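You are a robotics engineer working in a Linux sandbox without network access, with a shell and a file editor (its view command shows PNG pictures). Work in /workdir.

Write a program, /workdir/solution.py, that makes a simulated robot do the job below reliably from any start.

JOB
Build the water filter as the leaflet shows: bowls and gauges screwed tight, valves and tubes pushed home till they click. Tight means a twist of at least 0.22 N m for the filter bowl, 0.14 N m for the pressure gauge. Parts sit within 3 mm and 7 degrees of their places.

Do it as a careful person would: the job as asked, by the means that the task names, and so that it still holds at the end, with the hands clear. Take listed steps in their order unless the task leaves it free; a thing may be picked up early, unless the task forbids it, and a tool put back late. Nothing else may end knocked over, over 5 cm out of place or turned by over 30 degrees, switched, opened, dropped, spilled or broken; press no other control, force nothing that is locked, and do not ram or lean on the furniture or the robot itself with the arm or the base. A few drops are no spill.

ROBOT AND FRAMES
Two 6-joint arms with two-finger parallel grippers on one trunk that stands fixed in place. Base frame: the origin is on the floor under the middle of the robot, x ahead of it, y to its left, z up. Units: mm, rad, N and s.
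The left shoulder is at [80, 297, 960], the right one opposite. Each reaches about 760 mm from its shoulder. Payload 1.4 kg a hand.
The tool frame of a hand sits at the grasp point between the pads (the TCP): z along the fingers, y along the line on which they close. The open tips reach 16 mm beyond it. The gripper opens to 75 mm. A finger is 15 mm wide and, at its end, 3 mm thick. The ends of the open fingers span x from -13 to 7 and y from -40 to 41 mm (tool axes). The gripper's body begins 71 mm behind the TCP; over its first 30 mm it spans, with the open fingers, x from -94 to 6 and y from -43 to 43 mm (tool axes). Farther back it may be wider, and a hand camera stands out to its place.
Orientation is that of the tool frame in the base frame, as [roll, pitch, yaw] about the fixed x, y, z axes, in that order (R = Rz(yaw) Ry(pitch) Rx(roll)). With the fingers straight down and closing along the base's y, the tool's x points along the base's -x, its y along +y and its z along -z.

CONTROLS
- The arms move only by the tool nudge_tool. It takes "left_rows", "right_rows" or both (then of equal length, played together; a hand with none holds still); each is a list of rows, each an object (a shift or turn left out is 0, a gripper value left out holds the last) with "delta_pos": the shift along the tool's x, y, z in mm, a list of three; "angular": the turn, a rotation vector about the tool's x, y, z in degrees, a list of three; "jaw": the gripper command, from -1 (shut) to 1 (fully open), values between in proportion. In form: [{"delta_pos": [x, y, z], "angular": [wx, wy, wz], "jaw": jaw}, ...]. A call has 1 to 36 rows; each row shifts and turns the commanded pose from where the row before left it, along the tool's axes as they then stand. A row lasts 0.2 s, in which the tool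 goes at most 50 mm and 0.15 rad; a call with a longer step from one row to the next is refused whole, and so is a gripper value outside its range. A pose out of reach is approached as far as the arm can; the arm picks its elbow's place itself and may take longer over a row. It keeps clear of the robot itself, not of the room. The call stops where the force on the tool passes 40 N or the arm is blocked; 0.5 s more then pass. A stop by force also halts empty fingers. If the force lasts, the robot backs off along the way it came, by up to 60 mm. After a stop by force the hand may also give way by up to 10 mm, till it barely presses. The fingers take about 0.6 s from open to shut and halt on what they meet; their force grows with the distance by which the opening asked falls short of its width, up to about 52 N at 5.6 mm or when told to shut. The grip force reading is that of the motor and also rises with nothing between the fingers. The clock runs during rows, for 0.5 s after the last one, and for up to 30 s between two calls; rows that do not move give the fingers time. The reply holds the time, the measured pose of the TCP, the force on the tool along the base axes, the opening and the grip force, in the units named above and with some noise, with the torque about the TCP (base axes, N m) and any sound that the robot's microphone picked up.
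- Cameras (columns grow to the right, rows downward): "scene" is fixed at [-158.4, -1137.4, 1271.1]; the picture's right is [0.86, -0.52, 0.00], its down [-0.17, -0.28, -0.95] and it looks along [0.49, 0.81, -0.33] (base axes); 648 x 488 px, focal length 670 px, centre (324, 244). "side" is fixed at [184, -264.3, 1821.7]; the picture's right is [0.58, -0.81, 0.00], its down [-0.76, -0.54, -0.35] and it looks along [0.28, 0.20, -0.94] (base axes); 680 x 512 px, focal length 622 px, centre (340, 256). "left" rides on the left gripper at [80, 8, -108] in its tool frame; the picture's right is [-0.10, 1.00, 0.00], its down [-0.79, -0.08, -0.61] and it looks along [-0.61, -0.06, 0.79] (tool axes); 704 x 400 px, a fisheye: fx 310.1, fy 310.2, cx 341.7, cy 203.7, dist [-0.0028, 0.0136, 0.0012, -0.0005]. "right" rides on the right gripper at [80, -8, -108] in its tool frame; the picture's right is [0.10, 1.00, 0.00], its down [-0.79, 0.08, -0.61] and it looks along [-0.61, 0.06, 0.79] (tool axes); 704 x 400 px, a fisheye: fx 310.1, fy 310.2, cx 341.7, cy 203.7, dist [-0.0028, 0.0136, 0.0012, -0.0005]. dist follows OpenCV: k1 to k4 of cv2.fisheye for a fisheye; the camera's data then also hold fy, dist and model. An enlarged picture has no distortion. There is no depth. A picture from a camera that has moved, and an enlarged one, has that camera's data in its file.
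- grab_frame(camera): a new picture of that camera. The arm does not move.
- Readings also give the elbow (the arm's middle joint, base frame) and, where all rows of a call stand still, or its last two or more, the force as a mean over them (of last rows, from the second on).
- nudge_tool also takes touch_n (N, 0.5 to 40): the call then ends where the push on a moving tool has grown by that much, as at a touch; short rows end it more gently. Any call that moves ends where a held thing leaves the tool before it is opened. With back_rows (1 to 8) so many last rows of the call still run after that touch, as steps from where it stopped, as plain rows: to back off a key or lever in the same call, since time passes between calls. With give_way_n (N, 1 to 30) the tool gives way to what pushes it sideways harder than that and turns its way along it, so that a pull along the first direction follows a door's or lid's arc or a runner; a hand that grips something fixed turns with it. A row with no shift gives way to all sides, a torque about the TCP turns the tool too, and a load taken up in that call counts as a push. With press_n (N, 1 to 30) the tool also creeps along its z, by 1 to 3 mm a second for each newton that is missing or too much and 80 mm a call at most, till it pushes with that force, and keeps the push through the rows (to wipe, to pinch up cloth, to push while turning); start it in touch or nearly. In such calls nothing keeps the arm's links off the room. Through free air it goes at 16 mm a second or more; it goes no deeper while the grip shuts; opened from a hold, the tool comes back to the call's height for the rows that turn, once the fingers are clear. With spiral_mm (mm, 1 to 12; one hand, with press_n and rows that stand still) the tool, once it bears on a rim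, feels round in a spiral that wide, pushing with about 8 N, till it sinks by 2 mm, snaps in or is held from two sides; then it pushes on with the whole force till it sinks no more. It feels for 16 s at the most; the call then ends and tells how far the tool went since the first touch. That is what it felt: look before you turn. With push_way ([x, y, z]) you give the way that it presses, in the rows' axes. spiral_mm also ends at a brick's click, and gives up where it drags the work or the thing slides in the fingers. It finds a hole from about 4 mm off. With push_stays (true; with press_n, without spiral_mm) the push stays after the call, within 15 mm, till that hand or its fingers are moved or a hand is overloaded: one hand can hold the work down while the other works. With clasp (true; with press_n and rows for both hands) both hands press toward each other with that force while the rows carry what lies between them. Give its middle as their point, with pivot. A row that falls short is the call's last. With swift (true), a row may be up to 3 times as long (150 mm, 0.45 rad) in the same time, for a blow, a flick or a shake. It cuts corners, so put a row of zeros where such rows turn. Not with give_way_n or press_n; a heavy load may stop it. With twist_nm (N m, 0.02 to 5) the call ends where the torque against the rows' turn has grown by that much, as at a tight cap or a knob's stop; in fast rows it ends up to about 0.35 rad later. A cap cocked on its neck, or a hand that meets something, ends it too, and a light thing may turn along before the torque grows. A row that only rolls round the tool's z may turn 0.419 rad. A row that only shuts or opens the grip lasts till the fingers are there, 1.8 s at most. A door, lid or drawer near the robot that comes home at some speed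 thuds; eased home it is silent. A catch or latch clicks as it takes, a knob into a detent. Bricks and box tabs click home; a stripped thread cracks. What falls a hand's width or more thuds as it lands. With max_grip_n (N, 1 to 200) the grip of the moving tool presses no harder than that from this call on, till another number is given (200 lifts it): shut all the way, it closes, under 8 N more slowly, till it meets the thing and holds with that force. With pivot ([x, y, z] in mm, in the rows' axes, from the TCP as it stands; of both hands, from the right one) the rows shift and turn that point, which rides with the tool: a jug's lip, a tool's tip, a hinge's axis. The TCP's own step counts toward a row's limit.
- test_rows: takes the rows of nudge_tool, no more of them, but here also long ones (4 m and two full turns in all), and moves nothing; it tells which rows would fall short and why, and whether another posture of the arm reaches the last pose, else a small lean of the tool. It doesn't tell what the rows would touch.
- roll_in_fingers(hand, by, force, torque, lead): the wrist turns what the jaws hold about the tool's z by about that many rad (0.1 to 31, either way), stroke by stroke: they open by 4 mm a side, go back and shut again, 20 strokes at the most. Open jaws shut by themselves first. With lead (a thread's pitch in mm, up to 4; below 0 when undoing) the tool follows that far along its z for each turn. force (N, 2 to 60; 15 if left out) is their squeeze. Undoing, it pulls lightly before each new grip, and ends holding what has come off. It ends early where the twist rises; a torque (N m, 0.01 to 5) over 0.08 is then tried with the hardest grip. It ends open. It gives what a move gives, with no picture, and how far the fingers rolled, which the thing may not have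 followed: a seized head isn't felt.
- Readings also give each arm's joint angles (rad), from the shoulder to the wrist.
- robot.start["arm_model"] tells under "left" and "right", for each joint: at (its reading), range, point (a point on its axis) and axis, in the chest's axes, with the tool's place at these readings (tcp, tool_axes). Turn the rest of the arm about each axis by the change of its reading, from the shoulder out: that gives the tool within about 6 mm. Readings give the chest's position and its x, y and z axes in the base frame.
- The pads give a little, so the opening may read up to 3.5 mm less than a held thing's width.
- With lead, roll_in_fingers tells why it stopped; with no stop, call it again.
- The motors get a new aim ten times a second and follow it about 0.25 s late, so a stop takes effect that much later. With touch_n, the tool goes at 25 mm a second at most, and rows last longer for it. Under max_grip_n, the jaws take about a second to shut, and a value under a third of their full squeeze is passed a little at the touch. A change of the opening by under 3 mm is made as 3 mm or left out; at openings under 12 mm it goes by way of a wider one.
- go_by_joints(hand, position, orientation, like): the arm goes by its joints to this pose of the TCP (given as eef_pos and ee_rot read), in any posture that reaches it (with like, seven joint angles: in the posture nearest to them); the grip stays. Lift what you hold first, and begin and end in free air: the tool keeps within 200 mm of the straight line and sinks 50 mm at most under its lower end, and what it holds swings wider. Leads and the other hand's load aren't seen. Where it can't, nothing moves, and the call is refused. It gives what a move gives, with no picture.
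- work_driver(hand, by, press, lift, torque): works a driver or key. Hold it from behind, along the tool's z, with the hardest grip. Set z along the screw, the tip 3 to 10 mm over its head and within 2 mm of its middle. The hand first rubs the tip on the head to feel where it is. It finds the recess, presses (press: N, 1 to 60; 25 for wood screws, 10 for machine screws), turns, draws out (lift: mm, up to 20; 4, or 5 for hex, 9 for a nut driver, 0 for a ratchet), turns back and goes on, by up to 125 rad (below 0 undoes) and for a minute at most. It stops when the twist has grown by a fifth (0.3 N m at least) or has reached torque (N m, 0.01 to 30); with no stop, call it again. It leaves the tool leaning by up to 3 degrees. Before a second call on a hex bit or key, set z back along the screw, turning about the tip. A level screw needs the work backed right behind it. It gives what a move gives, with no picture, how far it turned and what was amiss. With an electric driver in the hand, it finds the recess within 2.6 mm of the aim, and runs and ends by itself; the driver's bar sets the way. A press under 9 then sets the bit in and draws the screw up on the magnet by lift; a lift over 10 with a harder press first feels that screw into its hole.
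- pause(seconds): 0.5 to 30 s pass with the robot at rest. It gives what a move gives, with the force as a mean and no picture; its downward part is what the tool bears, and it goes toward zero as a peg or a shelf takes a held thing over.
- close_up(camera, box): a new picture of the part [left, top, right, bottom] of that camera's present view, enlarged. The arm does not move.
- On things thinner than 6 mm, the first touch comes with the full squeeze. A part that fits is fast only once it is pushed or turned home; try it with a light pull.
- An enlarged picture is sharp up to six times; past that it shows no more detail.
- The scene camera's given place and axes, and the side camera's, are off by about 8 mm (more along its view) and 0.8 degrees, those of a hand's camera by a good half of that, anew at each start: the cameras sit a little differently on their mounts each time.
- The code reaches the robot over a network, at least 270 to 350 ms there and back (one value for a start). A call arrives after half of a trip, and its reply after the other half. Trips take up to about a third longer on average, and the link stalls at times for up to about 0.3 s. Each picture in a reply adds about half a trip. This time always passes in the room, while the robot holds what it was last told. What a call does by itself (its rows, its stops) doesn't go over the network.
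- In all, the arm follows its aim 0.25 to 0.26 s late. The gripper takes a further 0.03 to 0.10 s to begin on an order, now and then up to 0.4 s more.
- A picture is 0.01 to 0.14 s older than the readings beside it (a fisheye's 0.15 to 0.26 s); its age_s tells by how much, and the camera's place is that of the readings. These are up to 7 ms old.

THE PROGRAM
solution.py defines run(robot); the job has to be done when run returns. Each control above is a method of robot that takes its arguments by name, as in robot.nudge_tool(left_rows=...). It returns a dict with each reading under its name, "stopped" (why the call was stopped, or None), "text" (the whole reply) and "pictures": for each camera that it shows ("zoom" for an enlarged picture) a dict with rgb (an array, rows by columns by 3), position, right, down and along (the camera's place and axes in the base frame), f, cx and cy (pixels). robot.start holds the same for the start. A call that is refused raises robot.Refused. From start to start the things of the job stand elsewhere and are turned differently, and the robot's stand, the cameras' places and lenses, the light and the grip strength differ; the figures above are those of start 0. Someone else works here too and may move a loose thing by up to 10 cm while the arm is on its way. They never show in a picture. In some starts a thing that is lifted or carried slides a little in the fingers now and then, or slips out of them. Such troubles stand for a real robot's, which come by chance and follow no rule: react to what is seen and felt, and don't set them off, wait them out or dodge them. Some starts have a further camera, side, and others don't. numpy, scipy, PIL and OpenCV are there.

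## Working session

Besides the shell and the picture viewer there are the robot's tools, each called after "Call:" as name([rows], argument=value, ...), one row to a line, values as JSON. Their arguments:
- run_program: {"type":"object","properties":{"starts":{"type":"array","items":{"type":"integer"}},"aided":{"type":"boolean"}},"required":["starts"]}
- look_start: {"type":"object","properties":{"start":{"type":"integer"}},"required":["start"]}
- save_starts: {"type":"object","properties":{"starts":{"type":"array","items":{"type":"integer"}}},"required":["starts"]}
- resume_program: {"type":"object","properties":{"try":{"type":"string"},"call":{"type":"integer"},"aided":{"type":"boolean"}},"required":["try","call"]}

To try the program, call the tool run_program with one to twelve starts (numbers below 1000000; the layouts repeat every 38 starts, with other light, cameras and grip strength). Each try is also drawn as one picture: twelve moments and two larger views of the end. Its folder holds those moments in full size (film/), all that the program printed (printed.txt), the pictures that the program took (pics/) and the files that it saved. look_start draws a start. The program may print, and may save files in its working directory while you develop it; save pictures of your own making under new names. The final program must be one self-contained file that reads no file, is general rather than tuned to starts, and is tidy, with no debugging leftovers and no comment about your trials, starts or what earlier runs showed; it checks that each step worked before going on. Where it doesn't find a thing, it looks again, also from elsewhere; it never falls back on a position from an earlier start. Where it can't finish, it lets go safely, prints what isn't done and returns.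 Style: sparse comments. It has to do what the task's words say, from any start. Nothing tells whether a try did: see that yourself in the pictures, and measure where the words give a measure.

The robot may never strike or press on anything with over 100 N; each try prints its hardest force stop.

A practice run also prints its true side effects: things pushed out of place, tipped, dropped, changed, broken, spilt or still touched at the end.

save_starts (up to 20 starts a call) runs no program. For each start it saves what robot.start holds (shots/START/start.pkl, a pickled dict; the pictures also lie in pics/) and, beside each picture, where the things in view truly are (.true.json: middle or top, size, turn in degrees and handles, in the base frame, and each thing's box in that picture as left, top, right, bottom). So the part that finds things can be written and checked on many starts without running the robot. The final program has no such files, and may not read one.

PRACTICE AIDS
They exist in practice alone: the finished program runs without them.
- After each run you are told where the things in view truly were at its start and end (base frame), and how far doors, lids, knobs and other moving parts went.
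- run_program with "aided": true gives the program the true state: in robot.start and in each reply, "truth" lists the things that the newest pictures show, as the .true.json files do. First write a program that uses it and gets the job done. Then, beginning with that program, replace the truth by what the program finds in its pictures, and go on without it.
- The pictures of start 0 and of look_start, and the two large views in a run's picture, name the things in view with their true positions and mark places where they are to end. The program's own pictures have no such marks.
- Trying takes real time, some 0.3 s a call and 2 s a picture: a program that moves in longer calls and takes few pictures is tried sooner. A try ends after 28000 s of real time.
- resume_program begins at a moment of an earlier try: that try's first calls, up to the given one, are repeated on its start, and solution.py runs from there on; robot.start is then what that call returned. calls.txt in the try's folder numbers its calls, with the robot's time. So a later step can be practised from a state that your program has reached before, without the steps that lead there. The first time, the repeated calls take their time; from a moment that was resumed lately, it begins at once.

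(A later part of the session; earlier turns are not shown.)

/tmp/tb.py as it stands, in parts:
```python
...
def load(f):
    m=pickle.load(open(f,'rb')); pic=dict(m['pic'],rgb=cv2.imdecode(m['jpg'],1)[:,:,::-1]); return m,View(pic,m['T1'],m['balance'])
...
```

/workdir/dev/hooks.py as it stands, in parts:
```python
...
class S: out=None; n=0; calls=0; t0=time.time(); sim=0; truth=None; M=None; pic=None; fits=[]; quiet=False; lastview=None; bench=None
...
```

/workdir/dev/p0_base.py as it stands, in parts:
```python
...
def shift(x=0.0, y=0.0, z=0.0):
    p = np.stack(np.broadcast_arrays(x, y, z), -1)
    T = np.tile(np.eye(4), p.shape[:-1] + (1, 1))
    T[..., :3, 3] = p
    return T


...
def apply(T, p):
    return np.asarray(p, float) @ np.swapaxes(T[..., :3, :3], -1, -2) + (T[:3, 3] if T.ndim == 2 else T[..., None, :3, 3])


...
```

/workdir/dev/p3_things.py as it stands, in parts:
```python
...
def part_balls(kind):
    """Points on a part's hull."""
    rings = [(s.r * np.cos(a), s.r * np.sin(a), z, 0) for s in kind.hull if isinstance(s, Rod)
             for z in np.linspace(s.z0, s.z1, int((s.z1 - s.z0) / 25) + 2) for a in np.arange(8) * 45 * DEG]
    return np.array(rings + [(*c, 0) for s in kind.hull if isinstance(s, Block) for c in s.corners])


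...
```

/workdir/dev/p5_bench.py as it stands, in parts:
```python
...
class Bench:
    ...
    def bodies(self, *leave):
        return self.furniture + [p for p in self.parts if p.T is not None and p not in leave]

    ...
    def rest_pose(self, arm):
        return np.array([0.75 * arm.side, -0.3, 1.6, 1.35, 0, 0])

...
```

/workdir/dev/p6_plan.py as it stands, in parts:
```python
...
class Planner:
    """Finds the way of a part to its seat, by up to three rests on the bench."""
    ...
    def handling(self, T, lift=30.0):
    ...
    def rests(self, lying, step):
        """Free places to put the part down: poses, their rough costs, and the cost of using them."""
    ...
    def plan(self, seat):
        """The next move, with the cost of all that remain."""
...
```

Call:
run_program(starts=[12,13,14,15,16,17,18,19,20,21], aided=true)

```text
start 12: the program ran to its end; ended at 3225 s after 1356 calls; force stops 0; side effects: none; picture: runs/063_start12/film.png
truly, at the start (base frame, mm): bowl gasket middle [365.0, 73.0, 755.0], turned -90.0 degrees; sediment cartridge middle [615.0, 417.0, 782.0], turned -48.0 degrees; bowl gasket middle [365.0, -15.0, 755.0], turned -90.0 degrees; carbon cartridge middle [406.0, 223.0, 782.0], turned -49.0 degrees; bowl gasket middle [365.0, -103.0, 755.0], turned -90.0 degrees; polishing cartridge middle [611.0, 298.0, 782.0], turned 139.0 degrees; filter bowl middle [331.0, -362.0, 767.0], turned 107.0 degrees; filter bowl middle [387.0, -204.0, 767.0], turned -32.0 degrees; filter bowl middle [657.0, -384.0, 767.0], turned -7.0 degrees; pressure gauge middle [525.0, 248.0, 757.0], turned -2.0 degrees; inlet valve middle [325.0, 459.0, 751.0], turned 88.0 degrees; inlet tube middle [442.0, -380.0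, 781.0], turned -90.0 degrees; pressure gauge middle [494.0, 315.0, 757.0], turned -106.0 degrees; outlet valve middle [416.0, -310.0, 751.0], turned -135.0 degrees; outlet tube middle [498.0, -380.0, 781.0], turned -90.0 degrees
truly, at the end (base frame, mm): bowl gasket middle [523.0, 65.0, 773.0], turned 2.0 degrees; sediment cartridge middle [523.0, 64.0, 832.0], turned -48.0 degrees; bowl gasket middle [523.0, -15.0, 773.0], turned -152.0 degrees; carbon cartridge middle [523.0, -15.0, 832.0], turned -79.0 degrees; bowl gasket middle [522.0, -95.0, 773.0], turned 104.0 degrees; polishing cartridge middle [522.0, -95.0, 832.0], turned 124.0 degrees; filter bowl middle [523.0, -95.0, 839.0], turned 178.0 degrees; filter bowl middle [523.0, 65.0, 839.0], turned 168.0 degrees; filter bowl middle [523.0, -15.0, 839.0], turned -167.0 degrees; pressure gauge middle [544.0, 133.0, 787.0], turned -92.0 degrees; inlet valve middle [478.0, 133.0, 798.0], turned -91.0 degrees; inlet tube middle [482.0, 133.0, 842.0], turned -45.0 degrees; pressure gauge middle [544.0, -163.0, 787.0], turned -90.0 degrees; outlet valve middle [478.0, -163.0, 798.0], turned -90.0 degrees; outlet tube middle [482.0, -163.0, 842.0], turned -90.0 degrees
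Trying again: the gauge does not go in.
Trying again: the outlet valve is not in its seat.
The water filter is built.

start 13: the program ran to its end; ended at 3288 s after 1411 calls; force stops 0; side effects: none; picture: runs/063_start13/film.png
truly, at the start (base frame, mm): bowl gasket middle [415.0, -77.0, 755.0], turned -90.0 degrees; sediment cartridge middle [744.0, 103.0, 782.0], turned 70.0 degrees; bowl gasket middle [415.0, -165.0, 755.0], turned -90.0 degrees; carbon cartridge middle [362.0, 240.0, 782.0], turned -11.0 degrees; bowl gasket middle [415.0, -253.0, 755.0], turned -90.0 degrees; polishing cartridge middle [344.0, -210.0, 782.0], turned -59.0 degrees; filter bowl middle [424.0, -626.0, 767.0], turned 114.0 degrees; filter bowl middle [742.0, -485.0, 767.0], turned 152.0 degrees; filter bowl middle [396.0, -406.0, 767.0], turned 29.0 degrees; pressure gauge middle [590.0, 107.0, 757.0], turned 111.0 degrees; inlet valve middle [490.0, -27.0, 752.0], turned -18.0 degrees; inlet tube middle [492.0, -530.0, 781.0], turned -90.0 degrees; pressure gauge middle [433.0, 101.0, 757.0], turned 72.0 degrees; outlet valve middle [546.0, -437.0, 751.0], turned 130.0 degrees; outlet tube middle [548.0, -530.0, 781.0], turned -90.0 degrees
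truly, at the end (base frame, mm): bowl gasket middle [573.0, -85.0, 773.0], turned -166.0 degrees; sediment cartridge middle [573.0, -85.0, 832.0], turned 94.0 degrees; bowl gasket middle [574.0, -165.0, 773.0], turned -167.0 degrees; carbon cartridge middle [573.0, -165.0, 832.0], turned -72.0 degrees; bowl gasket middle [572.0, -245.0, 773.0], turned 105.0 degrees; polishing cartridge middle [574.0, -245.0, 832.0], turned -58.0 degrees; filter bowl middle [573.0, -245.0, 839.0], turned -92.0 degrees; filter bowl middle [573.0, -165.0, 840.0], turned 156.0 degrees; filter bowl middle [573.0, -85.0, 839.0], turned -158.0 degrees; pressure gauge middle [594.0, -17.0, 787.0], turned 20.0 degrees; inlet valve middle [528.0, -17.0, 798.0], turned -91.0 degrees; inlet tube middle [532.0, -17.0, 842.0], turned -74.0 degrees; pressure gauge middle [594.0, -313.0, 787.0], turned -132.0 degrees; outlet valve middle [528.0, -313.0, 798.0], turned -90.0 degrees; outlet tube middle [532.0, -313.0, 842.0], turned -43.0 degrees
Trying again: the gauge is not as it was.
The water filter is built.

start 14: the program ran to its end; ended at 2836 s after 1214 calls; force stops 0; side effects: none; picture: runs/063_start14/film.png
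truly, at the start (base frame, mm): bowl gasket middle [365.0, 73.0, 755.0], turned -90.0 degrees; sediment cartridge middle [313.0, 473.0, 782.0], turned 153.0 degrees; bowl gasket middle [365.0, -15.0, 755.0], turned -90.0 degrees; carbon cartridge middle [417.0, 217.0, 782.0], turned 124.0 degrees; bowl gasket middle [365.0, -103.0, 755.0], turned -90.0 degrees; polishing cartridge middle [301.0, 361.0, 782.0], turned 94.0 degrees; filter bowl middle [396.0, -239.0, 767.0], turned -13.0 degrees; filter bowl middle [288.0, -244.0, 767.0], turned 104.0 degrees; filter bowl middle [487.0, -476.0, 767.0], turned 67.0 degrees; pressure gauge middle [574.0, 342.0, 757.0], turned 65.0 degrees; inlet valve middle [505.0, 237.0, 751.0], turned 43.0 degrees; inlet tube middle [442.0, -380.0, 781.0], turned -90.0 degrees; pressure gauge middle [342.0, 284.0, 757.0], turned -121.0 degrees; outlet valve middle [704.0, -327.0, 751.0], turned -30.0 degrees; outlet tube middle [498.0, -380.0, 781.0], turned -90.0 degrees
truly, at the end (base frame, mm): bowl gasket middle [523.0, -15.0, 773.0], turned -41.0 degrees; sediment cartridge middle [523.0, 64.0, 832.0], turned 108.0 degrees; bowl gasket middle [523.0, 65.0, 773.0], turned 75.0 degrees; carbon cartridge middle [523.0, -15.0, 832.0], turned 79.0 degrees; bowl gasket middle [523.0, -95.0, 773.0], turned -119.0 degrees; polishing cartridge middle [523.0, -96.0, 832.0], turned -32.0 degrees; filter bowl middle [523.0, 65.0, 840.0], turned 164.0 degrees; filter bowl middle [523.0, -15.0, 839.0], turned 177.0 degrees; filter bowl middle [523.0, -95.0, 840.0], turned -107.0 degrees; pressure gauge middle [544.0, 133.0, 787.0], turned -25.0 degrees; inlet valve middle [478.0, 133.0, 798.0], turned -91.0 degrees; inlet tube middle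 [442.0, -380.0, 781.0], turned -90.0 degrees; pressure gauge middle [544.0, -163.0, 787.0], turned -121.0 degrees; outlet valve middle [704.0, -327.0, 751.0], turned -30.0 degrees; outlet tube middle [498.0, -380.0, 781.0], turned -90.0 degrees; leaflet middle [704.0, -15.0, 873.0], turned -90.0 degrees
Trying again: the gasket slipped out of the fingers.
Trying again: the gasket is not as it was.
Trying again: the gasket is not as it was.
Trying again: the part could not be lined up.
Trying again: the gauge is not as it was.
Trying again: the inlet valve is not in its seat.
Trying again: no outlet valve can be taken.

start 15: the program ran to its end; ended at 3119 s after 1332 calls; force stops 0; side effects: none; picture: runs/063_start15/film.png
truly, at the start (base frame, mm): bowl gasket middle [415.0, -27.0, 755.0], turned -90.0 degrees; sediment cartridge middle [612.0, 236.0, 782.0], turned -51.0 degrees; bowl gasket middle [415.0, -115.0, 755.0], turned -90.0 degrees; carbon cartridge middle [497.0, 208.0, 782.0], turned 123.0 degrees; bowl gasket middle [415.0, -203.0, 755.0], turned -90.0 degrees; polishing cartridge middle [467.0, 303.0, 782.0], turned -180.0 degrees; filter bowl middle [346.0, -335.0, 766.0], turned -164.0 degrees; filter bowl middle [499.0, -360.0, 767.0], turned -53.0 degrees; filter bowl middle [754.0, -505.0, 767.0], turned -62.0 degrees; pressure gauge middle [413.0, 147.0, 757.0], turned -5.0 degrees; inlet valve middle [488.0, 42.0, 753.0], turned 30.0 degrees; inlet tube middle [492.0, -480.0, 781.0], turned -90.0 degrees; pressure gauge middle [402.0, 294.0, 757.0], turned 162.0 degrees; outlet valve middle [383.0, -538.0, 751.0], turned 72.0 degrees; outlet tube middle [548.0, -480.0, 781.0], turned -90.0 degrees
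truly, at the end (base frame, mm): bowl gasket middle [573.0, -35.0, 773.0], turned -133.0 degrees; sediment cartridge middle [573.0, -35.0, 832.0], turned -144.0 degrees; bowl gasket middle [573.0, -115.0, 773.0], turned -135.0 degrees; carbon cartridge middle [573.0, -116.0, 832.0], turned 108.0 degrees; bowl gasket middle [572.0, -195.0, 773.0], turned -166.0 degrees; polishing cartridge middle [573.0, -195.0, 832.0], turned 111.0 degrees; filter bowl middle [573.0, -115.0, 840.0], turned 178.0 degrees; filter bowl middle [573.0, -35.0, 839.0], turned 160.0 degrees; filter bowl middle [573.0, -195.0, 840.0], turned -135.0 degrees; pressure gauge middle [594.0, 33.0, 787.0], turned -96.0 degrees; inlet valve middle [528.0, 33.0, 798.0], turned -90.0 degrees; inlet tube middle [532.0, 33.0, 842.0], turned -74.0 degrees; pressure gauge middle [594.0, -263.0, 787.0], turned 147.0 degrees; outlet valve middle [528.0, -263.0, 798.0], turned -90.0 degrees; outlet tube middle [532.0, -263.0, 842.0], turned -90.0 degrees
Trying again: the bowl is not as it was.
Trying again: the fingers missed the inlet valve.
The water filter is built.

start 16: the program ran to its end; ended at 2850 s after 1176 calls; force stops 0; side effects: none; picture: runs/063_start16/film.png
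truly, at the start (base frame, mm): bowl gasket middle [465.0, 23.0, 755.0], turned -90.0 degrees; sediment cartridge middle [420.0, 276.0, 782.0], turned 48.0 degrees; bowl gasket middle [465.0, -65.0, 755.0], turned -90.0 degrees; carbon cartridge middle [578.0, 177.0, 782.0], turned -56.0 degrees; bowl gasket middle [465.0, -153.0, 755.0], turned -90.0 degrees; polishing cartridge middle [511.0, 125.0, 782.0], turned -78.0 degrees; filter bowl middle [458.0, -315.0, 767.0], turned 91.0 degrees; filter bowl middle [796.0, -370.0, 767.0], turned -174.0 degrees; filter bowl middle [588.0, -345.0, 767.0], turned -75.0 degrees; pressure gauge middle [526.0, 285.0, 757.0], turned 42.0 degrees; inlet valve middle [683.0, 262.0, 751.0], turned 161.0 degrees; inlet tube middle [542.0, -430.0, 781.0], turned -90.0 degrees; pressure gauge middle [550.0, 377.0, 757.0], turned 37.0 degrees; outlet valve middle [543.0, -545.0, 751.0], turned 111.0 degrees; outlet tube middle [598.0, -430.0, 781.0], turned -90.0 degrees
truly, at the end (base frame, mm): bowl gasket middle [623.0, 15.0, 773.0], turned -16.0 degrees; sediment cartridge middle [622.0, 15.0, 832.0], turned -17.0 degrees; bowl gasket middle [622.0, -65.0, 773.0], turned -158.0 degrees; carbon cartridge middle [623.0, -66.0, 832.0], turned -41.0 degrees; bowl gasket middle [622.0, -144.0, 773.0], turned -180.0 degrees; polishing cartridge middle [623.0, -145.0, 832.0], turned -107.0 degrees; filter bowl middle [623.0, -145.0, 839.0], turned -151.0 degrees; filter bowl middle [623.0, -65.0, 839.0], turned 132.0 degrees; filter bowl middle [623.0, 15.0, 839.0], turned 109.0 degrees; pressure gauge middle [644.0, 83.0, 787.0], turned -18.0 degrees; inlet valve middle [683.0, 262.0, 751.0], turned 161.0 degrees; inlet tube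 middle [542.0, -430.0, 781.0], turned -90.0 degrees; pressure gauge middle [644.0, -213.0, 787.0], turned -138.0 degrees; outlet valve middle [543.0, -545.0, 751.0], turned 111.0 degrees; outlet tube middle [598.0, -430.0, 781.0], turned -90.0 degrees; leaflet middle [804.0, -65.0, 873.0], turned -90.0 degrees
Trying again: the bowl is not as it was.
Trying again: no inlet valve can be taken.

start 17: the program ran to its end; ended at 3226 s after 1363 calls; force stops 0; side effects: none; picture: runs/063_start17/film.png
truly, at the start (base frame, mm): bowl gasket middle [415.0, 173.0, 755.0], turned -90.0 degrees; sediment cartridge middle [350.0, 199.0, 782.0], turned -153.0 degrees; bowl gasket middle [415.0, 85.0, 755.0], turned -90.0 degrees; carbon cartridge middle [441.0, 407.0, 782.0], turned -7.0 degrees; bowl gasket middle [415.0, -3.0, 755.0], turned -90.0 degrees; polishing cartridge middle [451.0, 536.0, 782.0], turned 9.0 degrees; filter bowl middle [448.0, -179.0, 767.0], turned -115.0 degrees; filter bowl middle [690.0, -281.0, 767.0], turned -134.0 degrees; filter bowl middle [449.0, -373.0, 767.0], turned -104.0 degrees; pressure gauge middle [420.0, 253.0, 757.0], turned -96.0 degrees; inlet valve middle [391.0, 347.0, 751.0], turned 55.0 degrees; inlet tube middle [492.0, -280.0, 781.0], turned -90.0 degrees; pressure gauge middle [576.0, 345.0, 757.0], turned 32.0 degrees; outlet valve middle [678.0, -166.0, 751.0], turned 121.0 degrees; outlet tube middle [548.0, -280.0, 781.0], turned -90.0 degrees
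truly, at the end (base frame, mm): bowl gasket middle [574.0, 165.0, 773.0], turned -42.0 degrees; sediment cartridge middle [573.0, 166.0, 832.0], turned 177.0 degrees; bowl gasket middle [573.0, 85.0, 773.0], turned -16.0 degrees; carbon cartridge middle [573.0, 85.0, 832.0], turned -37.0 degrees; bowl gasket middle [574.0, 5.0, 773.0], turned -33.0 degrees; polishing cartridge middle [573.0, 4.0, 832.0], turned -36.0 degrees; filter bowl middle [573.0, 165.0, 839.0], turned 162.0 degrees; filter bowl middle [573.0, 85.0, 839.0], turned 178.0 degrees; filter bowl middle [573.0, 5.0, 839.0], turned -172.0 degrees; pressure gauge middle [594.0, -63.0, 787.0], turned -95.0 degrees; inlet valve middle [528.0, 233.0, 798.0], turned -90.0 degrees; inlet tube middle [492.0, -280.0, 781.0], turned -90.0 degrees; pressure gauge middle [594.0, 233.0, 787.0], turned 21.0 degrees; outlet valve middle [678.0, -166.0, 751.0], turned 121.0 degrees; outlet tube middle [548.0, -280.0, 781.0], turned -90.0 degrees; leaflet middle [745.0, 89.0, 873.0], turned -91.0 degrees
Trying again: the gauge slipped out of the fingers.
Trying again: no outlet valve can be taken.

start 18: the program ran to its end; ended at 2502 s after 1027 calls; force stops 0; side effects: none; picture: runs/063_start18/film.png
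truly, at the start (base frame, mm): bowl gasket middle [365.0, 23.0, 755.0], turned -90.0 degrees; sediment cartridge middle [404.0, 427.0, 782.0], turned 1.0 degrees; bowl gasket middle [365.0, -65.0, 755.0], turned -90.0 degrees; carbon cartridge middle [530.0, 311.0, 782.0], turned 99.0 degrees; bowl gasket middle [365.0, -153.0, 755.0], turned -90.0 degrees; polishing cartridge middle [563.0, 171.0, 782.0], turned -173.0 degrees; filter bowl middle [351.0, -403.0, 767.0], turned -174.0 degrees; filter bowl middle [414.0, -483.0, 767.0], turned 136.0 degrees; filter bowl middle [469.0, -324.0, 767.0], turned -180.0 degrees; pressure gauge middle [479.0, 165.0, 757.0], turned -174.0 degrees; inlet valve middle [645.0, 257.0, 751.0], turned 140.0 degrees; inlet tube middle [442.0, -430.0, 781.0], turned -90.0 degrees; pressure gauge middle [348.0, 217.0, 757.0], turned 133.0 degrees; outlet valve middle [315.0, -474.0, 751.0], turned -94.0 degrees; outlet tube middle [498.0, -430.0, 781.0], turned -90.0 degrees
truly, at the end (base frame, mm): bowl gasket middle [523.0, 15.0, 773.0], turned -30.0 degrees; sediment cartridge middle [524.0, 15.0, 832.0], turned -44.0 degrees; bowl gasket middle [523.0, -65.0, 773.0], turned -151.0 degrees; carbon cartridge middle [522.0, -65.0, 832.0], turned 69.0 degrees; bowl gasket middle [523.0, -145.0, 773.0], turned 105.0 degrees; polishing cartridge middle [523.0, -146.0, 832.0], turned 173.0 degrees; filter bowl middle [523.0, -65.0, 839.0], turned 158.0 degrees; filter bowl middle [523.0, -145.0, 839.0], turned -71.0 degrees; filter bowl middle [523.0, 15.0, 839.0], turned 67.0 degrees; pressure gauge middle [544.0, 83.0, 787.0], turned 110.0 degrees; inlet valve middle [645.0, 257.0, 751.0], turned 140.0 degrees; inlet tube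 middle [442.0, -430.0, 781.0], turned -90.0 degrees; pressure gauge middle [544.0, -213.0, 787.0], turned 178.0 degrees; outlet valve middle [315.0, -474.0, 751.0], turned -94.0 degrees; outlet tube middle [498.0, -430.0, 781.0], turned -90.0 degrees; leaflet middle [695.0, -83.0, 873.0], turned -90.0 degrees
Trying again: the bowl is not as it was.
Trying again: no inlet valve can be taken.

start 19: the program ran to its end; ended at 3341 s after 1409 calls; force stops 0; side effects: none; picture: runs/063_start19/film.png
truly, at the start (base frame, mm): bowl gasket middle [365.0, 223.0, 755.0], turned -90.0 degrees; sediment cartridge middle [392.0, 293.0, 782.0], turned 51.0 degrees; bowl gasket middle [365.0, 135.0, 755.0], turned -90.0 degrees; carbon cartridge middle [545.0, 402.0, 782.0], turned 120.0 degrees; bowl gasket middle [365.0, 47.0, 755.0], turned -90.0 degrees; polishing cartridge middle [288.0, 213.0, 782.0], turned 110.0 degrees; filter bowl middle [390.0, -319.0, 767.0], turned -174.0 degrees; filter bowl middle [549.0, -189.0, 767.0], turned -90.0 degrees; filter bowl middle [646.0, -208.0, 767.0], turned -119.0 degrees; pressure gauge middle [438.0, 164.0, 757.0], turned -36.0 degrees; inlet valve middle [359.0, 589.0, 751.0], turned 154.0 degrees; inlet tube middle [442.0, -230.0, 781.0], turned -90.0 degrees; pressure gauge middle [346.0, 370.0, 757.0], turned 68.0 degrees; outlet valve middle [465.0, -122.0, 751.0], turned 77.0 degrees; outlet tube middle [498.0, -230.0, 781.0], turned -90.0 degrees
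truly, at the end (base frame, mm): bowl gasket middle [523.0, 215.0, 773.0], turned -7.0 degrees; sediment cartridge middle [523.0, 214.0, 832.0], turned 36.0 degrees; bowl gasket middle [523.0, 135.0, 773.0], turned 75.0 degrees; carbon cartridge middle [522.0, 135.0, 832.0], turned 120.0 degrees; bowl gasket middle [523.0, 55.0, 773.0], turned -35.0 degrees; polishing cartridge middle [522.0, 55.0, 832.0], turned 48.0 degrees; filter bowl middle [523.0, 55.0, 839.0], turned 43.0 degrees; filter bowl middle [523.0, 215.0, 839.0], turned -146.0 degrees; filter bowl middle [523.0, 135.0, 839.0], turned 178.0 degrees; pressure gauge middle [544.0, 283.0, 787.0], turned -111.0 degrees; inlet valve middle [478.0, 283.0, 798.0], turned -91.0 degrees; inlet tube middle [482.0, 283.0, 842.0], turned -29.0 degrees; pressure gauge middle [544.0, -13.0, 787.0], turned -175.0 degrees; outlet valve middle [478.0, -13.0, 798.0], turned -89.0 degrees; outlet tube middle [482.0, -13.0, 842.0], turned -90.0 degrees
Trying again: the gasket is not as it was.
Trying again: the gasket is not as it was.
Trying again: the gauge does not go in.
The water filter is built.

start 20: the program ran to its end; ended at 3469 s after 1433 calls; force stops 0; side effects: none; picture: runs/063_start20/film.png
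truly, at the start (base frame, mm): bowl gasket middle [365.0, 73.0, 755.0], turned -90.0 degrees; sediment cartridge middle [690.0, 275.0, 782.0], turned -107.0 degrees; bowl gasket middle [365.0, -15.0, 755.0], turned -90.0 degrees; carbon cartridge middle [489.0, 223.0, 782.0], turned 91.0 degrees; bowl gasket middle [365.0, -103.0, 755.0], turned -90.0 degrees; polishing cartridge middle [481.0, 345.0, 782.0], turned 43.0 degrees; filter bowl middle [625.0, -312.0, 767.0], turned -169.0 degrees; filter bowl middle [436.0, -223.0, 767.0], turned 98.0 degrees; filter bowl middle [521.0, -490.0, 767.0], turned -177.0 degrees; pressure gauge middle [372.0, 445.0, 757.0], turned 44.0 degrees; inlet valve middle [639.0, 377.0, 751.0], turned -139.0 degrees; inlet tube middle [442.0, -380.0, 781.0], turned -90.0 degrees; pressure gauge middle [331.0, 205.0, 757.0], turned -98.0 degrees; outlet valve middle [315.0, -502.0, 751.0], turned -115.0 degrees; outlet tube middle [498.0, -380.0, 781.0], turned -90.0 degrees
truly, at the end (base frame, mm): bowl gasket middle [524.0, 65.0, 773.0], turned -2.0 degrees; sediment cartridge middle [522.0, 65.0, 832.0], turned -104.0 degrees; bowl gasket middle [523.0, -16.0, 773.0], turned -135.0 degrees; carbon cartridge middle [524.0, -15.0, 832.0], turned 61.0 degrees; bowl gasket middle [523.0, -95.0, 773.0], turned -61.0 degrees; polishing cartridge middle [523.0, -95.0, 832.0], turned 30.0 degrees; filter bowl middle [523.0, -15.0, 839.0], turned 117.0 degrees; filter bowl middle [523.0, 65.0, 840.0], turned -180.0 degrees; filter bowl middle [523.0, -95.0, 839.0], turned -78.0 degrees; pressure gauge middle [544.0, 133.0, 787.0], turned -89.0 degrees; inlet valve middle [478.0, 133.0, 798.0], turned -90.0 degrees; inlet tube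 middle [442.0, -380.0, 781.0], turned -90.0 degrees; pressure gauge middle [544.0, -163.0, 787.0], turned -72.0 degrees; outlet valve middle [478.0, -163.0, 798.0], turned -90.0 degrees; outlet tube middle [498.0, -380.0, 781.0], turned -90.0 degrees; leaflet middle [704.0, -15.0, 873.0], turned -90.0 degrees
Trying again: the bowl has slid in the fingers.
Trying again: the gauge slipped out of the fingers.
Trying again: the gauge has slid in the fingers.
Trying again: the gauge has slid in the fingers.
Trying again: the outlet valve is not in its seat.
Trying again: no outlet valve can be taken.

start 21: the program ran to its end; ended at 2815 s after 1187 calls; force stops 0; side effects: none; picture: runs/063_start21/film.png
truly, at the start (base frame, mm): bowl gasket middle [415.0, 73.0, 755.0], turned -90.0 degrees; sediment cartridge middle [533.0, 183.0, 782.0], turned -37.0 degrees; bowl gasket middle [415.0, -15.0, 755.0], turned -90.0 degrees; carbon cartridge middle [436.0, 445.0, 782.0], turned -26.0 degrees; bowl gasket middle [415.0, -103.0, 755.0], turned -90.0 degrees; polishing cartridge middle [693.0, 283.0, 782.0], turned -91.0 degrees; filter bowl middle [606.0, -441.0, 767.0], turned 155.0 degrees; filter bowl middle [440.0, -262.0, 767.0], turned 114.0 degrees; filter bowl middle [566.0, -277.0, 767.0], turned -128.0 degrees; pressure gauge middle [397.0, 370.0, 757.0], turned -134.0 degrees; inlet valve middle [387.0, 253.0, 751.0], turned 168.0 degrees; inlet tube middle [492.0, -380.0, 781.0], turned -90.0 degrees; pressure gauge middle [599.0, 285.0, 757.0], turned 34.0 degrees; outlet valve middle [748.0, -281.0, 751.0], turned 157.0 degrees; outlet tube middle [548.0, -380.0, 781.0], turned -90.0 degrees
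truly, at the end (base frame, mm): bowl gasket middle [573.0, 65.0, 773.0], turned -30.0 degrees; sediment cartridge middle [573.0, 64.0, 832.0], turned -37.0 degrees; bowl gasket middle [573.0, -15.0, 773.0], turned -151.0 degrees; carbon cartridge middle [574.0, -15.0, 832.0], turned -41.0 degrees; bowl gasket middle [572.0, -95.0, 773.0], turned -160.0 degrees; polishing cartridge middle [573.0, -95.0, 832.0], turned -121.0 degrees; filter bowl middle [573.0, -95.0, 839.0], turned -70.0 degrees; filter bowl middle [573.0, 65.0, 840.0], turned 160.0 degrees; filter bowl middle [573.0, -15.0, 839.0], turned 99.0 degrees; pressure gauge middle [594.0, -163.0, 787.0], turned -133.0 degrees; inlet valve middle [528.0, 133.0, 798.0], turned -90.0 degrees; inlet tube middle [492.0, -380.0, 781.0], turned -90.0 degrees; pressure gauge middle [594.0, 133.0, 787.0], turned -41.0 degrees; outlet valve middle [748.0, -281.0, 751.0], turned 157.0 degrees; outlet tube middle [548.0, -380.0, 781.0], turned -90.0 degrees; leaflet middle [754.0, -15.0, 873.0], turned -90.0 degrees
Trying again: the place is out of reach.
Trying again: no outlet valve can be taken.
```

```bash
cd /workdir/runs; for s in 14 16 17 18 20 21; do echo "== $s"; ls 063_start$s | grep state | tail -3 | tr '\n' ' '; echo; grep -n "TROUBLE\|NUDGED\|surveyed" 063_start$s/log.txt | cut -c1-170; tail -8 063_start$s/log.txt | cut -c1-200; done
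```

```text
== 14
state1208.pkl state1210.pkl state1214.pkl 
16:[  59   128s] surveyed; lost []
26:[  72   161s] TROUBLE Trouble the gasket slipped out of the fingers
58:[ 173   368s] TROUBLE Trouble the gasket is not as it was
64:[ 180   383s] TROUBLE Trouble the gasket is not as it was
106:[ 237   512s] TROUBLE Trouble the part could not be lined up
313:[ 735  1634s] TROUBLE Trouble the gauge is not as it was
479:[1198  2551s] TROUBLE Trouble the inlet valve is not in its seat
482:[1208  2574s] TROUBLE Trouble no outlet valve can be taken
485:[1214  2592s] TROUBLE Abort 
[1198  2551s] check inlet valve False None TRUE [-37. 148.  58.] yaw -91.0 tilt 0 want [-32.7 148.   58. ]
[1198  2551s] TROUBLE Trouble the inlet valve is not in its seat
[1207  2564s] check inlet valve True [0. 0. 0. 0. 0. 0.] TRUE [-37. 148.  58.] yaw -91.0 tilt 0 want [-32.7 148.   58. ]
[1208  2565s] check inlet valve True [0. 0. 0. 0. 0. 0.] TRUE [-37. 148.  58.] yaw -91.0 tilt 0 want [-32.7 148.   58. ]
[1208  2574s] TROUBLE Trouble no outlet valve can be taken
[1214  2584s]    see outlet valve True (array([ 192.3, -315.9,    8.7]), 'err [-2.6  0.   1.8] yaw -119/-30.0 tilt 90.0/90')
[1214  2592s] ABORT
[1214  2592s] TROUBLE Abort 
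== 16
state1168.pkl state1172.pkl state1176.pkl 
16:[  57   131s] surveyed; lost []
191:[ 401   966s] TROUBLE Trouble the bowl is not as it was
249:[ 560  1331s]    NUDGED bowl gasket [ 7.  0. 33.] by [0. 0. 0.] yaw -2.0 tilt 0
449:[1168  2525s] TROUBLE Trouble no inlet valve can be taken
452:[1176  2542s] TROUBLE Abort 
[1158  2507s]    twist 0.55 F [ 9.3 -0.7 -0.4] M [0.07 0.04 0.52] gap 39.3 grip 19.6
[1163  2512s]    grip F [-4.5  2.5  0.4] M [-0.02 -0.04 -0.16] gap 39.4 grip 17.2
[1164  2515s]    twist 0.42 F [ 6.  -0.5 -0.6] M [-0.03  0.03  0.4 ] gap 39.3 grip 16.4
[1168  2520s] check gauge True [0. 0. 0. 0. 0. 0.] TRUE [  29. -148.   47.] yaw -138.0 tilt 0 want [  29.2 -148.    47. ]
[1168  2525s] TROUBLE Trouble no inlet valve can be taken
[1176  2538s]    see inlet valve True (array([ 63.1, 330.3,   8.1]), 'err [1.6 0.5 1.1] yaw 71/161.0 tilt 90.5/90')
[1176  2542s] ABORT
[1176  2542s] TROUBLE Abort 
== 17
state1357.pkl state1359.pkl state1363.pkl 
17:[  60   136s] surveyed; lost []
317:[ 703  1650s]    NUDGED bowl gasket [  9. -80.  33.] by [0. 0. 0.] yaw -2.0 tilt 0
339:[ 759  1815s] TROUBLE Trouble the gauge slipped out of the fingers
549:[1357  2873s] TROUBLE Trouble no outlet valve can be taken
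552:[1363  2889s] TROUBLE Abort 
[1352  2859s]    push 17 z 36.1 F [-0.7  1.6  3.2] M [-0.09 -0.02  0.01] gap 24.8 grip 59.3
[1353  2863s]    TEXT ['heard: snap'] {'heard': 'snap'}
[1353  2863s]    push 22 z 35.4 F [-6.9  1.4 -2.5] M [-0.03 -0.23  0.04] gap 24.8 grip 59.9
[1357  2869s] check inlet valve True [0. 0. 0. 0. 0. 0.] TRUE [-37. 148.  58.] yaw -90.0 tilt 0 want [-32.7 148.   58. ]
[1357  2873s] TROUBLE Trouble no outlet valve can be taken
[1363  2885s]    see outlet valve True (array([ 112.4, -249.2,    8.7]), 'err [ 2.6 -4.5  1.7] yaw 31/121.0 tilt 90.2/90')
[1363  2889s] ABORT
[1363  2889s] TROUBLE Abort 
== 18
state1021.pkl state1023.pkl state1027.pkl 
16:[  59   138s] surveyed; lost []
122:[ 226   526s] TROUBLE Trouble the bowl is not as it was
192:[ 394   950s]    NUDGED filter bowl [  2. -26. 214.] by [ 0. 25. -8.] yaw 133.0 tilt 3
196:[ 400   965s]    NUDGED carbon cartridge [ 9.  0. 92.] by [-2.  0.  0.] yaw 0.0 tilt 0
396:[1021  2266s] TROUBLE Trouble no inlet valve can be taken
399:[1027  2282s] TROUBLE Abort 
[1009  2244s]    twist 0.40 F [ 5.4 -1.9  0.1] M [-0.03  0.05  0.37] gap 39.2 grip 19.9
[1016  2253s]    grip F [-9.5  0.8  0. ] M [ 0.04 -0.25 -0.03] gap 39.2 grip 15.9
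[1017  2256s]    twist 0.34 F [ 7.3 -0.3 -0.5] M [-0.04  0.03  0.31] gap 39.5 grip 18.4
[1021  2261s] check gauge True [0. 0. 0. 0. 0. 0.] TRUE [  29. -148.   47.] yaw 178.0 tilt 0 want [  29.2 -148.    47. ]
[1021  2266s] TROUBLE Trouble no inlet valve can be taken
[1027  2277s]    see inlet valve True (array([138. , 317. ,   8.2]), 'err [ 2.9 -0.1  1.2] yaw -130/140.0 tilt 89.6/90')
[1027  2282s] ABORT
[1027  2282s] TROUBLE Abort 
== 20
state1350.pkl state1352.pkl state1433.pkl 
18:[  61   139s] surveyed; lost []
136:[ 247   592s] TROUBLE Trouble the bowl has slid in the fingers
290:[ 661  1511s] TROUBLE Trouble the gauge slipped out of the fingers
304:[ 682  1553s] TROUBLE Trouble the gauge has slid in the fingers
404:[ 918  2084s] TROUBLE Trouble the gauge has slid in the fingers
557:[1270  2797s] TROUBLE Trouble the outlet valve is not in its seat
559:[1350  2930s] TROUBLE Trouble no outlet valve can be taken
563:[1433  3066s] TROUBLE Abort 
[1270  2797s] check outlet valve False None TRUE [ -37. -148.   58.] yaw -90.0 tilt 0 want [ -32.7 -148.    58. ]
[1270  2797s] TROUBLE Trouble the outlet valve is not in its seat
[1279  2811s] check outlet valve False None TRUE [ -37. -148.   58.] yaw -90.0 tilt 0 want [ -32.7 -148.    58. ]
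[1350  2930s] TROUBLE Trouble no outlet valve can be taken
[1361  2945s] check outlet valve False None TRUE [ -37. -148.   58.] yaw -90.0 tilt 0 want [ -32.7 -148.    58. ]
[1371  2962s]    see outlet valve False 
[1433  3066s] ABORT
[1433  3066s] TROUBLE Abort 
== 21
state1181.pkl state1183.pkl state1187.pkl 
16:[  61   144s] surveyed; lost []
58:[ 137   298s] TROUBLE Trouble the place is out of reach
470:[1181  2544s] TROUBLE Trouble no outlet valve can be taken
473:[1187  2561s] TROUBLE Abort 
[1176  2526s]    push 12 z 36.7 F [ 0.6 -0.4 -2.5] M [-0.02 -0.05  0.04] gap 25.0 grip 53.0
[1177  2530s]    TEXT ['heard: snap'] {'heard': 'snap'}
[1177  2530s]    push 17 z 35.6 F [-8.5  4.3 -8.1] M [-0.47 -0.47 -0.1 ] gap 25.0 grip 53.2
[1181  2535s] check inlet valve True [0. 0. 0. 0. 0. 0.] TRUE [-37. 148.  58.] yaw -90.0 tilt 0 want [-32.7 148.   58. ]
[1181  2544s] TROUBLE Trouble no outlet valve can be taken
[1187  2556s]    see outlet valve True (array([ 180.3, -264.4,    8.4]), 'err [ 3.5 -1.6  1.5] yaw 67/157.0 tilt 90.1/90')
[1187  2561s] ABORT
[1187  2561s] TROUBLE Abort 
```

```bash
cd /workdir/dev; cat pl1.py; cat lg.sh g.sh tr.sh; cat show.py
```

```text
from ev import *
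import json
def layout(n):
    st=pickle.load(open(f'/workdir/shots/{n}/start.pkl','rb'))
    seen={}
    for f in glob.glob(f'/workdir/shots/{n}/pics/*.true.json'):
        j=json.load(open(f)); j=j if isinstance(j,list) else j.get('things',j)
        for t in j: seen[t['name'],tuple(t['centre'])]=t
    truth=list(seen.values()); g=[t['centre'] for t in truth if 'gasket' in t['name']]
    M=np.array([g[0][0]+150,0,740.]); tb=[t for t in truth if 'tube' in t['name']]; M[1]=tb[0]['centre'][1]+365
    class R: pass
    r=R(); r.start=st; b=Bench(r); b.parts=true_parts(truth,M)
    for a in b.arms: a.x[:2]=540-M[0],-M[1]; a.q=b.rest_pose(a)
    b.find_furniture(); b.surveyed=True; b.M=M
    return b
def filled(n,upto):
    b=layout(n); ss=sum(steps(),[])
    for seat in ss[:upto]:
        p=next((p for p in b.parts if p.kind is seat.kind and not p.fitted),None)
        if p is None: p=Part(seat.kind); b.parts.append(p)
        p.T=seat.T; p.fitted=True
    return b,ss
if __name__=='__main__':
  import hooks; hooks.S.out=open('/dev/null','w')
  for n in map(int,sys.argv[1:]):
    b=layout(n); print('layout',n,b.M,len(b.parts))
    for seat in sum(steps(),[]):
        ps=[p for p in b.parts if p.kind is seat.kind and not p.fitted]
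        if not ps: print('  missing',seat.kind.name); p=Part(seat.kind); p.T=seat.T; p.fitted=True; b.parts.append(p); continue
        p=min(ps,key=lambda p:norm(p.centre-seat.T[:3,3])); t=time.time(); line=f'  {seat.kind.name[:12]:12s} {p.centre[:2].round()}'
        try:
            for i in range(4):
                m=Planner(b,p).plan(seat)
                line+=f' | c{m.cost:.0f} {m.arm.name[0]} h{p.kind.levels[m.grip]:.0f} t{p.kind.tilts[m.grip]/DEG:.0f} {m.take*15}>{m.put*15} '+('' if m.last else f'{m.goal[:2,3].round()}{"L" if abs(m.goal[2,2])<.5 else ""}')
                if m.last: break
                p.T=m.goal
        except Trouble as e: line+=' FAIL'
        print(line,f'{time.time()-t:.1f}s',flush=True); p.T=seat.T; p.fitted=True
#!/bin/bash
# lg.sh RUN [grep-args]: short log
for d in /workdir/runs/$1*; do echo "== $d"; sed -n '/plan /,$p' $d/log.txt | grep -v "TEXT \['stops so\|   see [a-z ]*True\|route\|fit " | grep -E "${2:-.}" | sed 's/held at//; s/yaw [-0-9./]* //; s/  */ /g' | cut -c1-${3:-150}; done
#!/bin/bash
# g.sh RUN_startS from to [regex] [width]
awk -v a=$2 -v b=$3 '{n=substr($0,2,4)+0} n>=a && n<=b' /workdir/runs/$1/log.txt | grep -v "TEXT \['stops so\|route" | grep -E "${4:-.}" | sed 's/held at//; s/yaw [-0-9./]* //; s/M \[[^]]*\]//; s/array//; s/ *[0-9]*s\]/]/; s/  */ /g; s/; the commanded pose.*//' | cut -c1-${5:-150}
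#!/bin/bash
awk -v a=$2 -v b=$3 '$1>=a && $1<=b' /workdir/runs/$1/trace.txt | sed 's/  */ /g; s/\[ /[/g; s/ q \[.*//; s/M \[[^]]*\]//' | cut -c1-210
import sys,pickle,glob,cv2,numpy as np
sys.path.insert(0,'/workdir')
from mont import montage
# show.py RUN cols scale ids...   (an id picks the last picture at or before that call; suffix r = raw)
def load(f):
    d=pickle.load(open(f,'rb')); d['pic']['rgb']=cv2.imdecode(d['jpg'],1)[:,:,::-1].copy(); return d
def files(run): return sorted(glob.glob(glob.glob(f'/workdir/runs/{run}*')[0]+'/rec/*.pkl'))
if __name__=='__main__':
    ims=[]
    for a in sys.argv[4:]:
        run,a=a.split(':') if ':' in a else (sys.argv[1],a)
        f=[f for f in files(run) if int(f[-8:-4])<=int(a.rstrip('r'))][-1]; d=load(f)
        im=np.clip(d['pic']['rgb']*np.float32(d['balance'])*1.15,0,255).astype(np.uint8)[:,:,::-1].copy()
        if not a.endswith('r'):
            best={}
            for x in d['fits']:
                if x[0] not in best or x[1]>best[x[0]][1] or x[0]=='manifold': best[x[0]]=x
            for k,(name,share,count,uv,ok) in enumerate(best.values()):
                for p,o in zip(uv,ok): cv2.circle(im,tuple(int(x) for x in np.round(p*16)),22,(0,255,0) if o else (255,0,255),-1,cv2.LINE_AA,4)
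                cv2.putText(im,f'{name} {share:.2f} {count}',(5,55+22*k),0,0.65,(0,255,255),2)
        cv2.putText(im,f'{d["n"]} {d["hand"]}',(5,28),0,0.9,(0,255,255),2); ims.append(im)
    montage(ims,int(sys.argv[2]),'/tmp/m.png',float(sys.argv[3]))
```

```bash
cd /workdir/dev; cat > cov.py <<'F'
# cov.py kind restIndex Mx full? : cost of the first grasp (or whole plan) over distance from the shoulder and yaw from the radial
from hooks import *
import multiprocessing,hooks
hooks.S.out=open('/dev/null','w')
name,ri,Mx,full=sys.argv[1],int(sys.argv[2]),float(sys.argv[3]),int(sys.argv[4])
st=pickle.load(open('/workdir/shots/0/start.pkl','rb'))
class R: start=st
def one(a):
    r,az,yaw=a
    b=Job(R()); M=np.array([Mx,-15]); b.surveyed=True
    for a in b.arms: a.x[:2]=540-M[0],-M[1]; a.q=b.rest_pose(a)
    for seat in sum(b.steps,[]):
        p=next(p for p in b.parts if p.kind is seat.kind and not p.fitted)
        if name in seat.kind.name: break
        p.T,p.fitted=seat.T,True
    s=-1 if name in('bowl','outlet valve','outlet tube') else 1
    xy=np.array([80+r*np.cos(az*DEG),s*(297+r*np.sin(az*DEG))])-M
    p.T=shift(*xy)@rz((s*az+yaw)*DEG)@p.kind.rests[ri]
    if min(bd.gap(apply(p.T,part_balls(p.kind)[:,:3])).min() for bd in b.bodies(p)+[WALL])<2 or abs(xy[1])>520: return ' -'
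    P=Planner(b,p)
    try: c=P.plan(seat).cost if full else min(P.handling(p.T@rz(a)).min() for a in (0,7.5*DEG)[:1+p.kind.round])
    except Trouble: c=np.inf
    return ' X' if np.isinf(c) else '%2.0f'%min(c,99)
rs=eval(sys.argv[5]); azs=eval(sys.argv[6]); yaws=range(0,360,int(sys.argv[7]))
print('yaw         ',' '.join('%2d'%(y//10) for y in yaws))
with multiprocessing.Pool(2) as P:
    for az in azs:
        for r in rs: print(f'r {r} az {az:3d}',' '.join(P.map(one,[(r,az,w) for w in yaws])),flush=True)
F
export OMP_NUM_THREADS=1; echo valve; python3 cov.py "inlet valve" 0 615 0 "(500,550,580,610,640,670,700,730)" "(5,)" 15; echo bowl;  python3 cov.py "bowl" 0 615 0 "(580,640,670,700,730)" "(5,)" 15; echo gauge; python3 cov.py "gauge" 0 615 0 "(580,640,670,700,730,760)" "(5,)" 360; echo cart; python3 cov.py "sediment" 0 615 0 "(670,700,730,760)" "(5,)" 360
```

```text
valve
yaw           0  1  3  4  6  7  9 10 12 13 15 16 18 19 21 22 24 25 27 28 30 31 33 34
r 500 az   5  0  0  0  0  0  0  X  0  0  0  0  0  0  0  0  0  0  0  1  0  0  0  0  0
r 550 az   5  0  0  0  0  0  X  X  X  0  0  0  0  0  0  0  0  0  1  1  1  0  0  0  0
r 580 az   5  0  0  0  0  4  X  X  X  2  0  0  0  0  0  0  0  3  3  X  3  2  0  0  0
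r 610 az   5  0  0  0  X  X  X  X  X  X  0  0  0  0  0  0  0  3  X  X  X  4  X  0  0
r 640 az   5  1  2  X  X  X  X  X  X  X  X  0  0  0  0  0  X  X  X  X  X  X  X  X  2
r 670 az   5  X  X  X  X  X  X  X  X  X  X  X  1  0  1  X  X  X  X  X  X  X  X  X  X
r 700 az   5  X  X  X  X  X  X  X  X  X  X  X  X  X  X  X  X  X  X  X  X  X  X  X  X
r 730 az   5  X  X  X  X  X  X  X  X  X  X  X  X  X  X  X  X  X  X  X  X  X  X  X  X
bowl
yaw           0  1  3  4  6  7  9 10 12 13 15 16 18 19 21 22 24 25 27 28 30 31 33 34
r 580 az   5  0  0  0  0  0  0  0  0  0  0  0  0  0  0  0  0  0  0  0  0  0  0  0  0
r 640 az   5  0  0  0  0  0  1  1  0  0  0  0  0  0  0  0  0  0  0  0  1  1  0  0  0
r 670 az   5  0  0  0  0  2  X  6  0  0  0  0  0  0  0  0  0  0  0  1  3  3  1  0  0
r 700 az   5  0  0  0  1  X  X  X  1  1  1  0  0  0  0  0  0  1  1  2  X  X  3  1  0
r 730 az   5  X  2  3  X  X  X  X 16  2  1  0  0  7  1  0  1  2  2  X  X  X  X  3  2
gauge
yaw           0
r 580 az   5  0
r 640 az   5  0
r 670 az   5  1
r 700 az   5  X
r 730 az   5  X
r 760 az   5  X
cart
yaw           0
r 670 az   5  0
r 700 az   5  1
r 730 az   5  X
r 760 az   5  X
```

```bash
cd /workdir; cat > /tmp/pos.py <<'F'
import glob,json,pickle,re,numpy as np
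rows=[]
for n in range(12):
    seen={}
    for f in glob.glob(f'/workdir/shots/{n}/pics/*.true.json'):
        j=json.load(open(f)); j=j if isinstance(j,list) else j.get('things',j)
        for t in j: seen[t['name'],tuple(t['centre'])]=t
    rows.append((n,list(seen.values())))
for n in range(12,22):
    f=sorted(glob.glob(f'/workdir/runs/063_start{n}/rec/*.pkl')); seen={}
    for g in f[:24]:
        for t in pickle.load(open(g,'rb'))['truth']: seen[t['name'],tuple(t['centre'])]=t
    rows.append((n,list(seen.values())))
out={}
for n,truth in rows:
    g=[t['centre'] for t in truth if 'gasket' in t['name']]; tb=[t for t in truth if 'tube' in t['name']]
    M=np.array([g[0][0]+150,tb[0]['centre'][1]+365])
    for t in truth:
        k=t['name'].split()[-1]
        if k in('bowl','gauge','valve','cartridge'):
            c=np.array(t['centre'][:2]); r=min(np.hypot(c[0]-80,c[1]-297),np.hypot(c[0]-80,c[1]+297))
            out.setdefault(k,[]).append((round(r),*(c-M).round().astype(int).tolist(),n))
    print(n,M,end='; ')
for k,v in out.items():
    v=sorted(v); a=np.array(v); print('\n',k,'x',a[:,1].min(),a[:,1].max(),'y',a[:,2].min(),a[:,2].max(),'|y|min',abs(a[:,2]).min(),'near',v[:2],'far',v[-9:])
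F
python3 /tmp/pos.py
```

```text
0 [565. -15.]; 1 [565.  85.]; 2 [515.  35.]; 3 [515. -15.]; 4 [ 515. -115.]; 5 [565.  35.]; 6 [ 565. -115.]; 7 [ 565. -115.]; 8 [ 565. -115.]; 9 [565.  35.]; 10 [565. -15.]; 11 [565.  85.]; 12 [515. -15.]; 13 [ 565. -165.]; 14 [515. -15.]; 15 [ 565. -115.]; 16 [615. -65.]; 17 [565.  85.]; 18 [515. -65.]; 19 [515. 135.]; 20 [515. -15.]; 21 [565. -15.]; 
 cartridge x -227 184 y -45 492 |y|min 17 near [(222, -214, 327, 3), (224, -227, 78, 19)] far [(543, 34, 253, 6), (548, 100, 432, 12), (578, 143, 266, 2), (602, 99, 407, 9), (610, 175, 290, 20), (613, 128, 298, 21), (625, 129, 295, 6), (685, 184, 267, 8), (692, 179, 268, 13)]

 bowl x -229 196 y -475 -176 |y|min 176 near [(215, -227, -229, 14), (229, -212, -232, 4)] far [(619, 126, -282, 1), (621, 127, -289, 6), (626, 137, -310, 11), (641, 191, -321, 4), (673, 168, -343, 7), (682, 196, -316, 0), (688, 177, -320, 13), (705, 189, -390, 15), (720, 181, -305, 16)]

 gauge x -242 171 y 29 460 |y|min 29 near [(250, -208, 307, 4), (255, -242, 336, 7)] far [(510, 19, 340, 9), (516, 63, 398, 2), (519, 34, 300, 21), (522, 37, 320, 10), (544, 25, 272, 13), (555, 67, 371, 0), (555, 69, 300, 5), (586, 99, 365, 7), (656, 171, 298, 10)]

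 valve x -239 189 y -487 484 |y|min 77 near [(246, -199, 192, 2), (257, -239, 338, 8)] far [(525, -72, -480, 16), (565, 124, 392, 20), (566, 130, 322, 18), (575, 81, -431, 5), (604, 68, 327, 16), (612, 113, -251, 17), (625, 189, -312, 14), (631, 145, 291, 9), (668, 183, -266, 21)]
```

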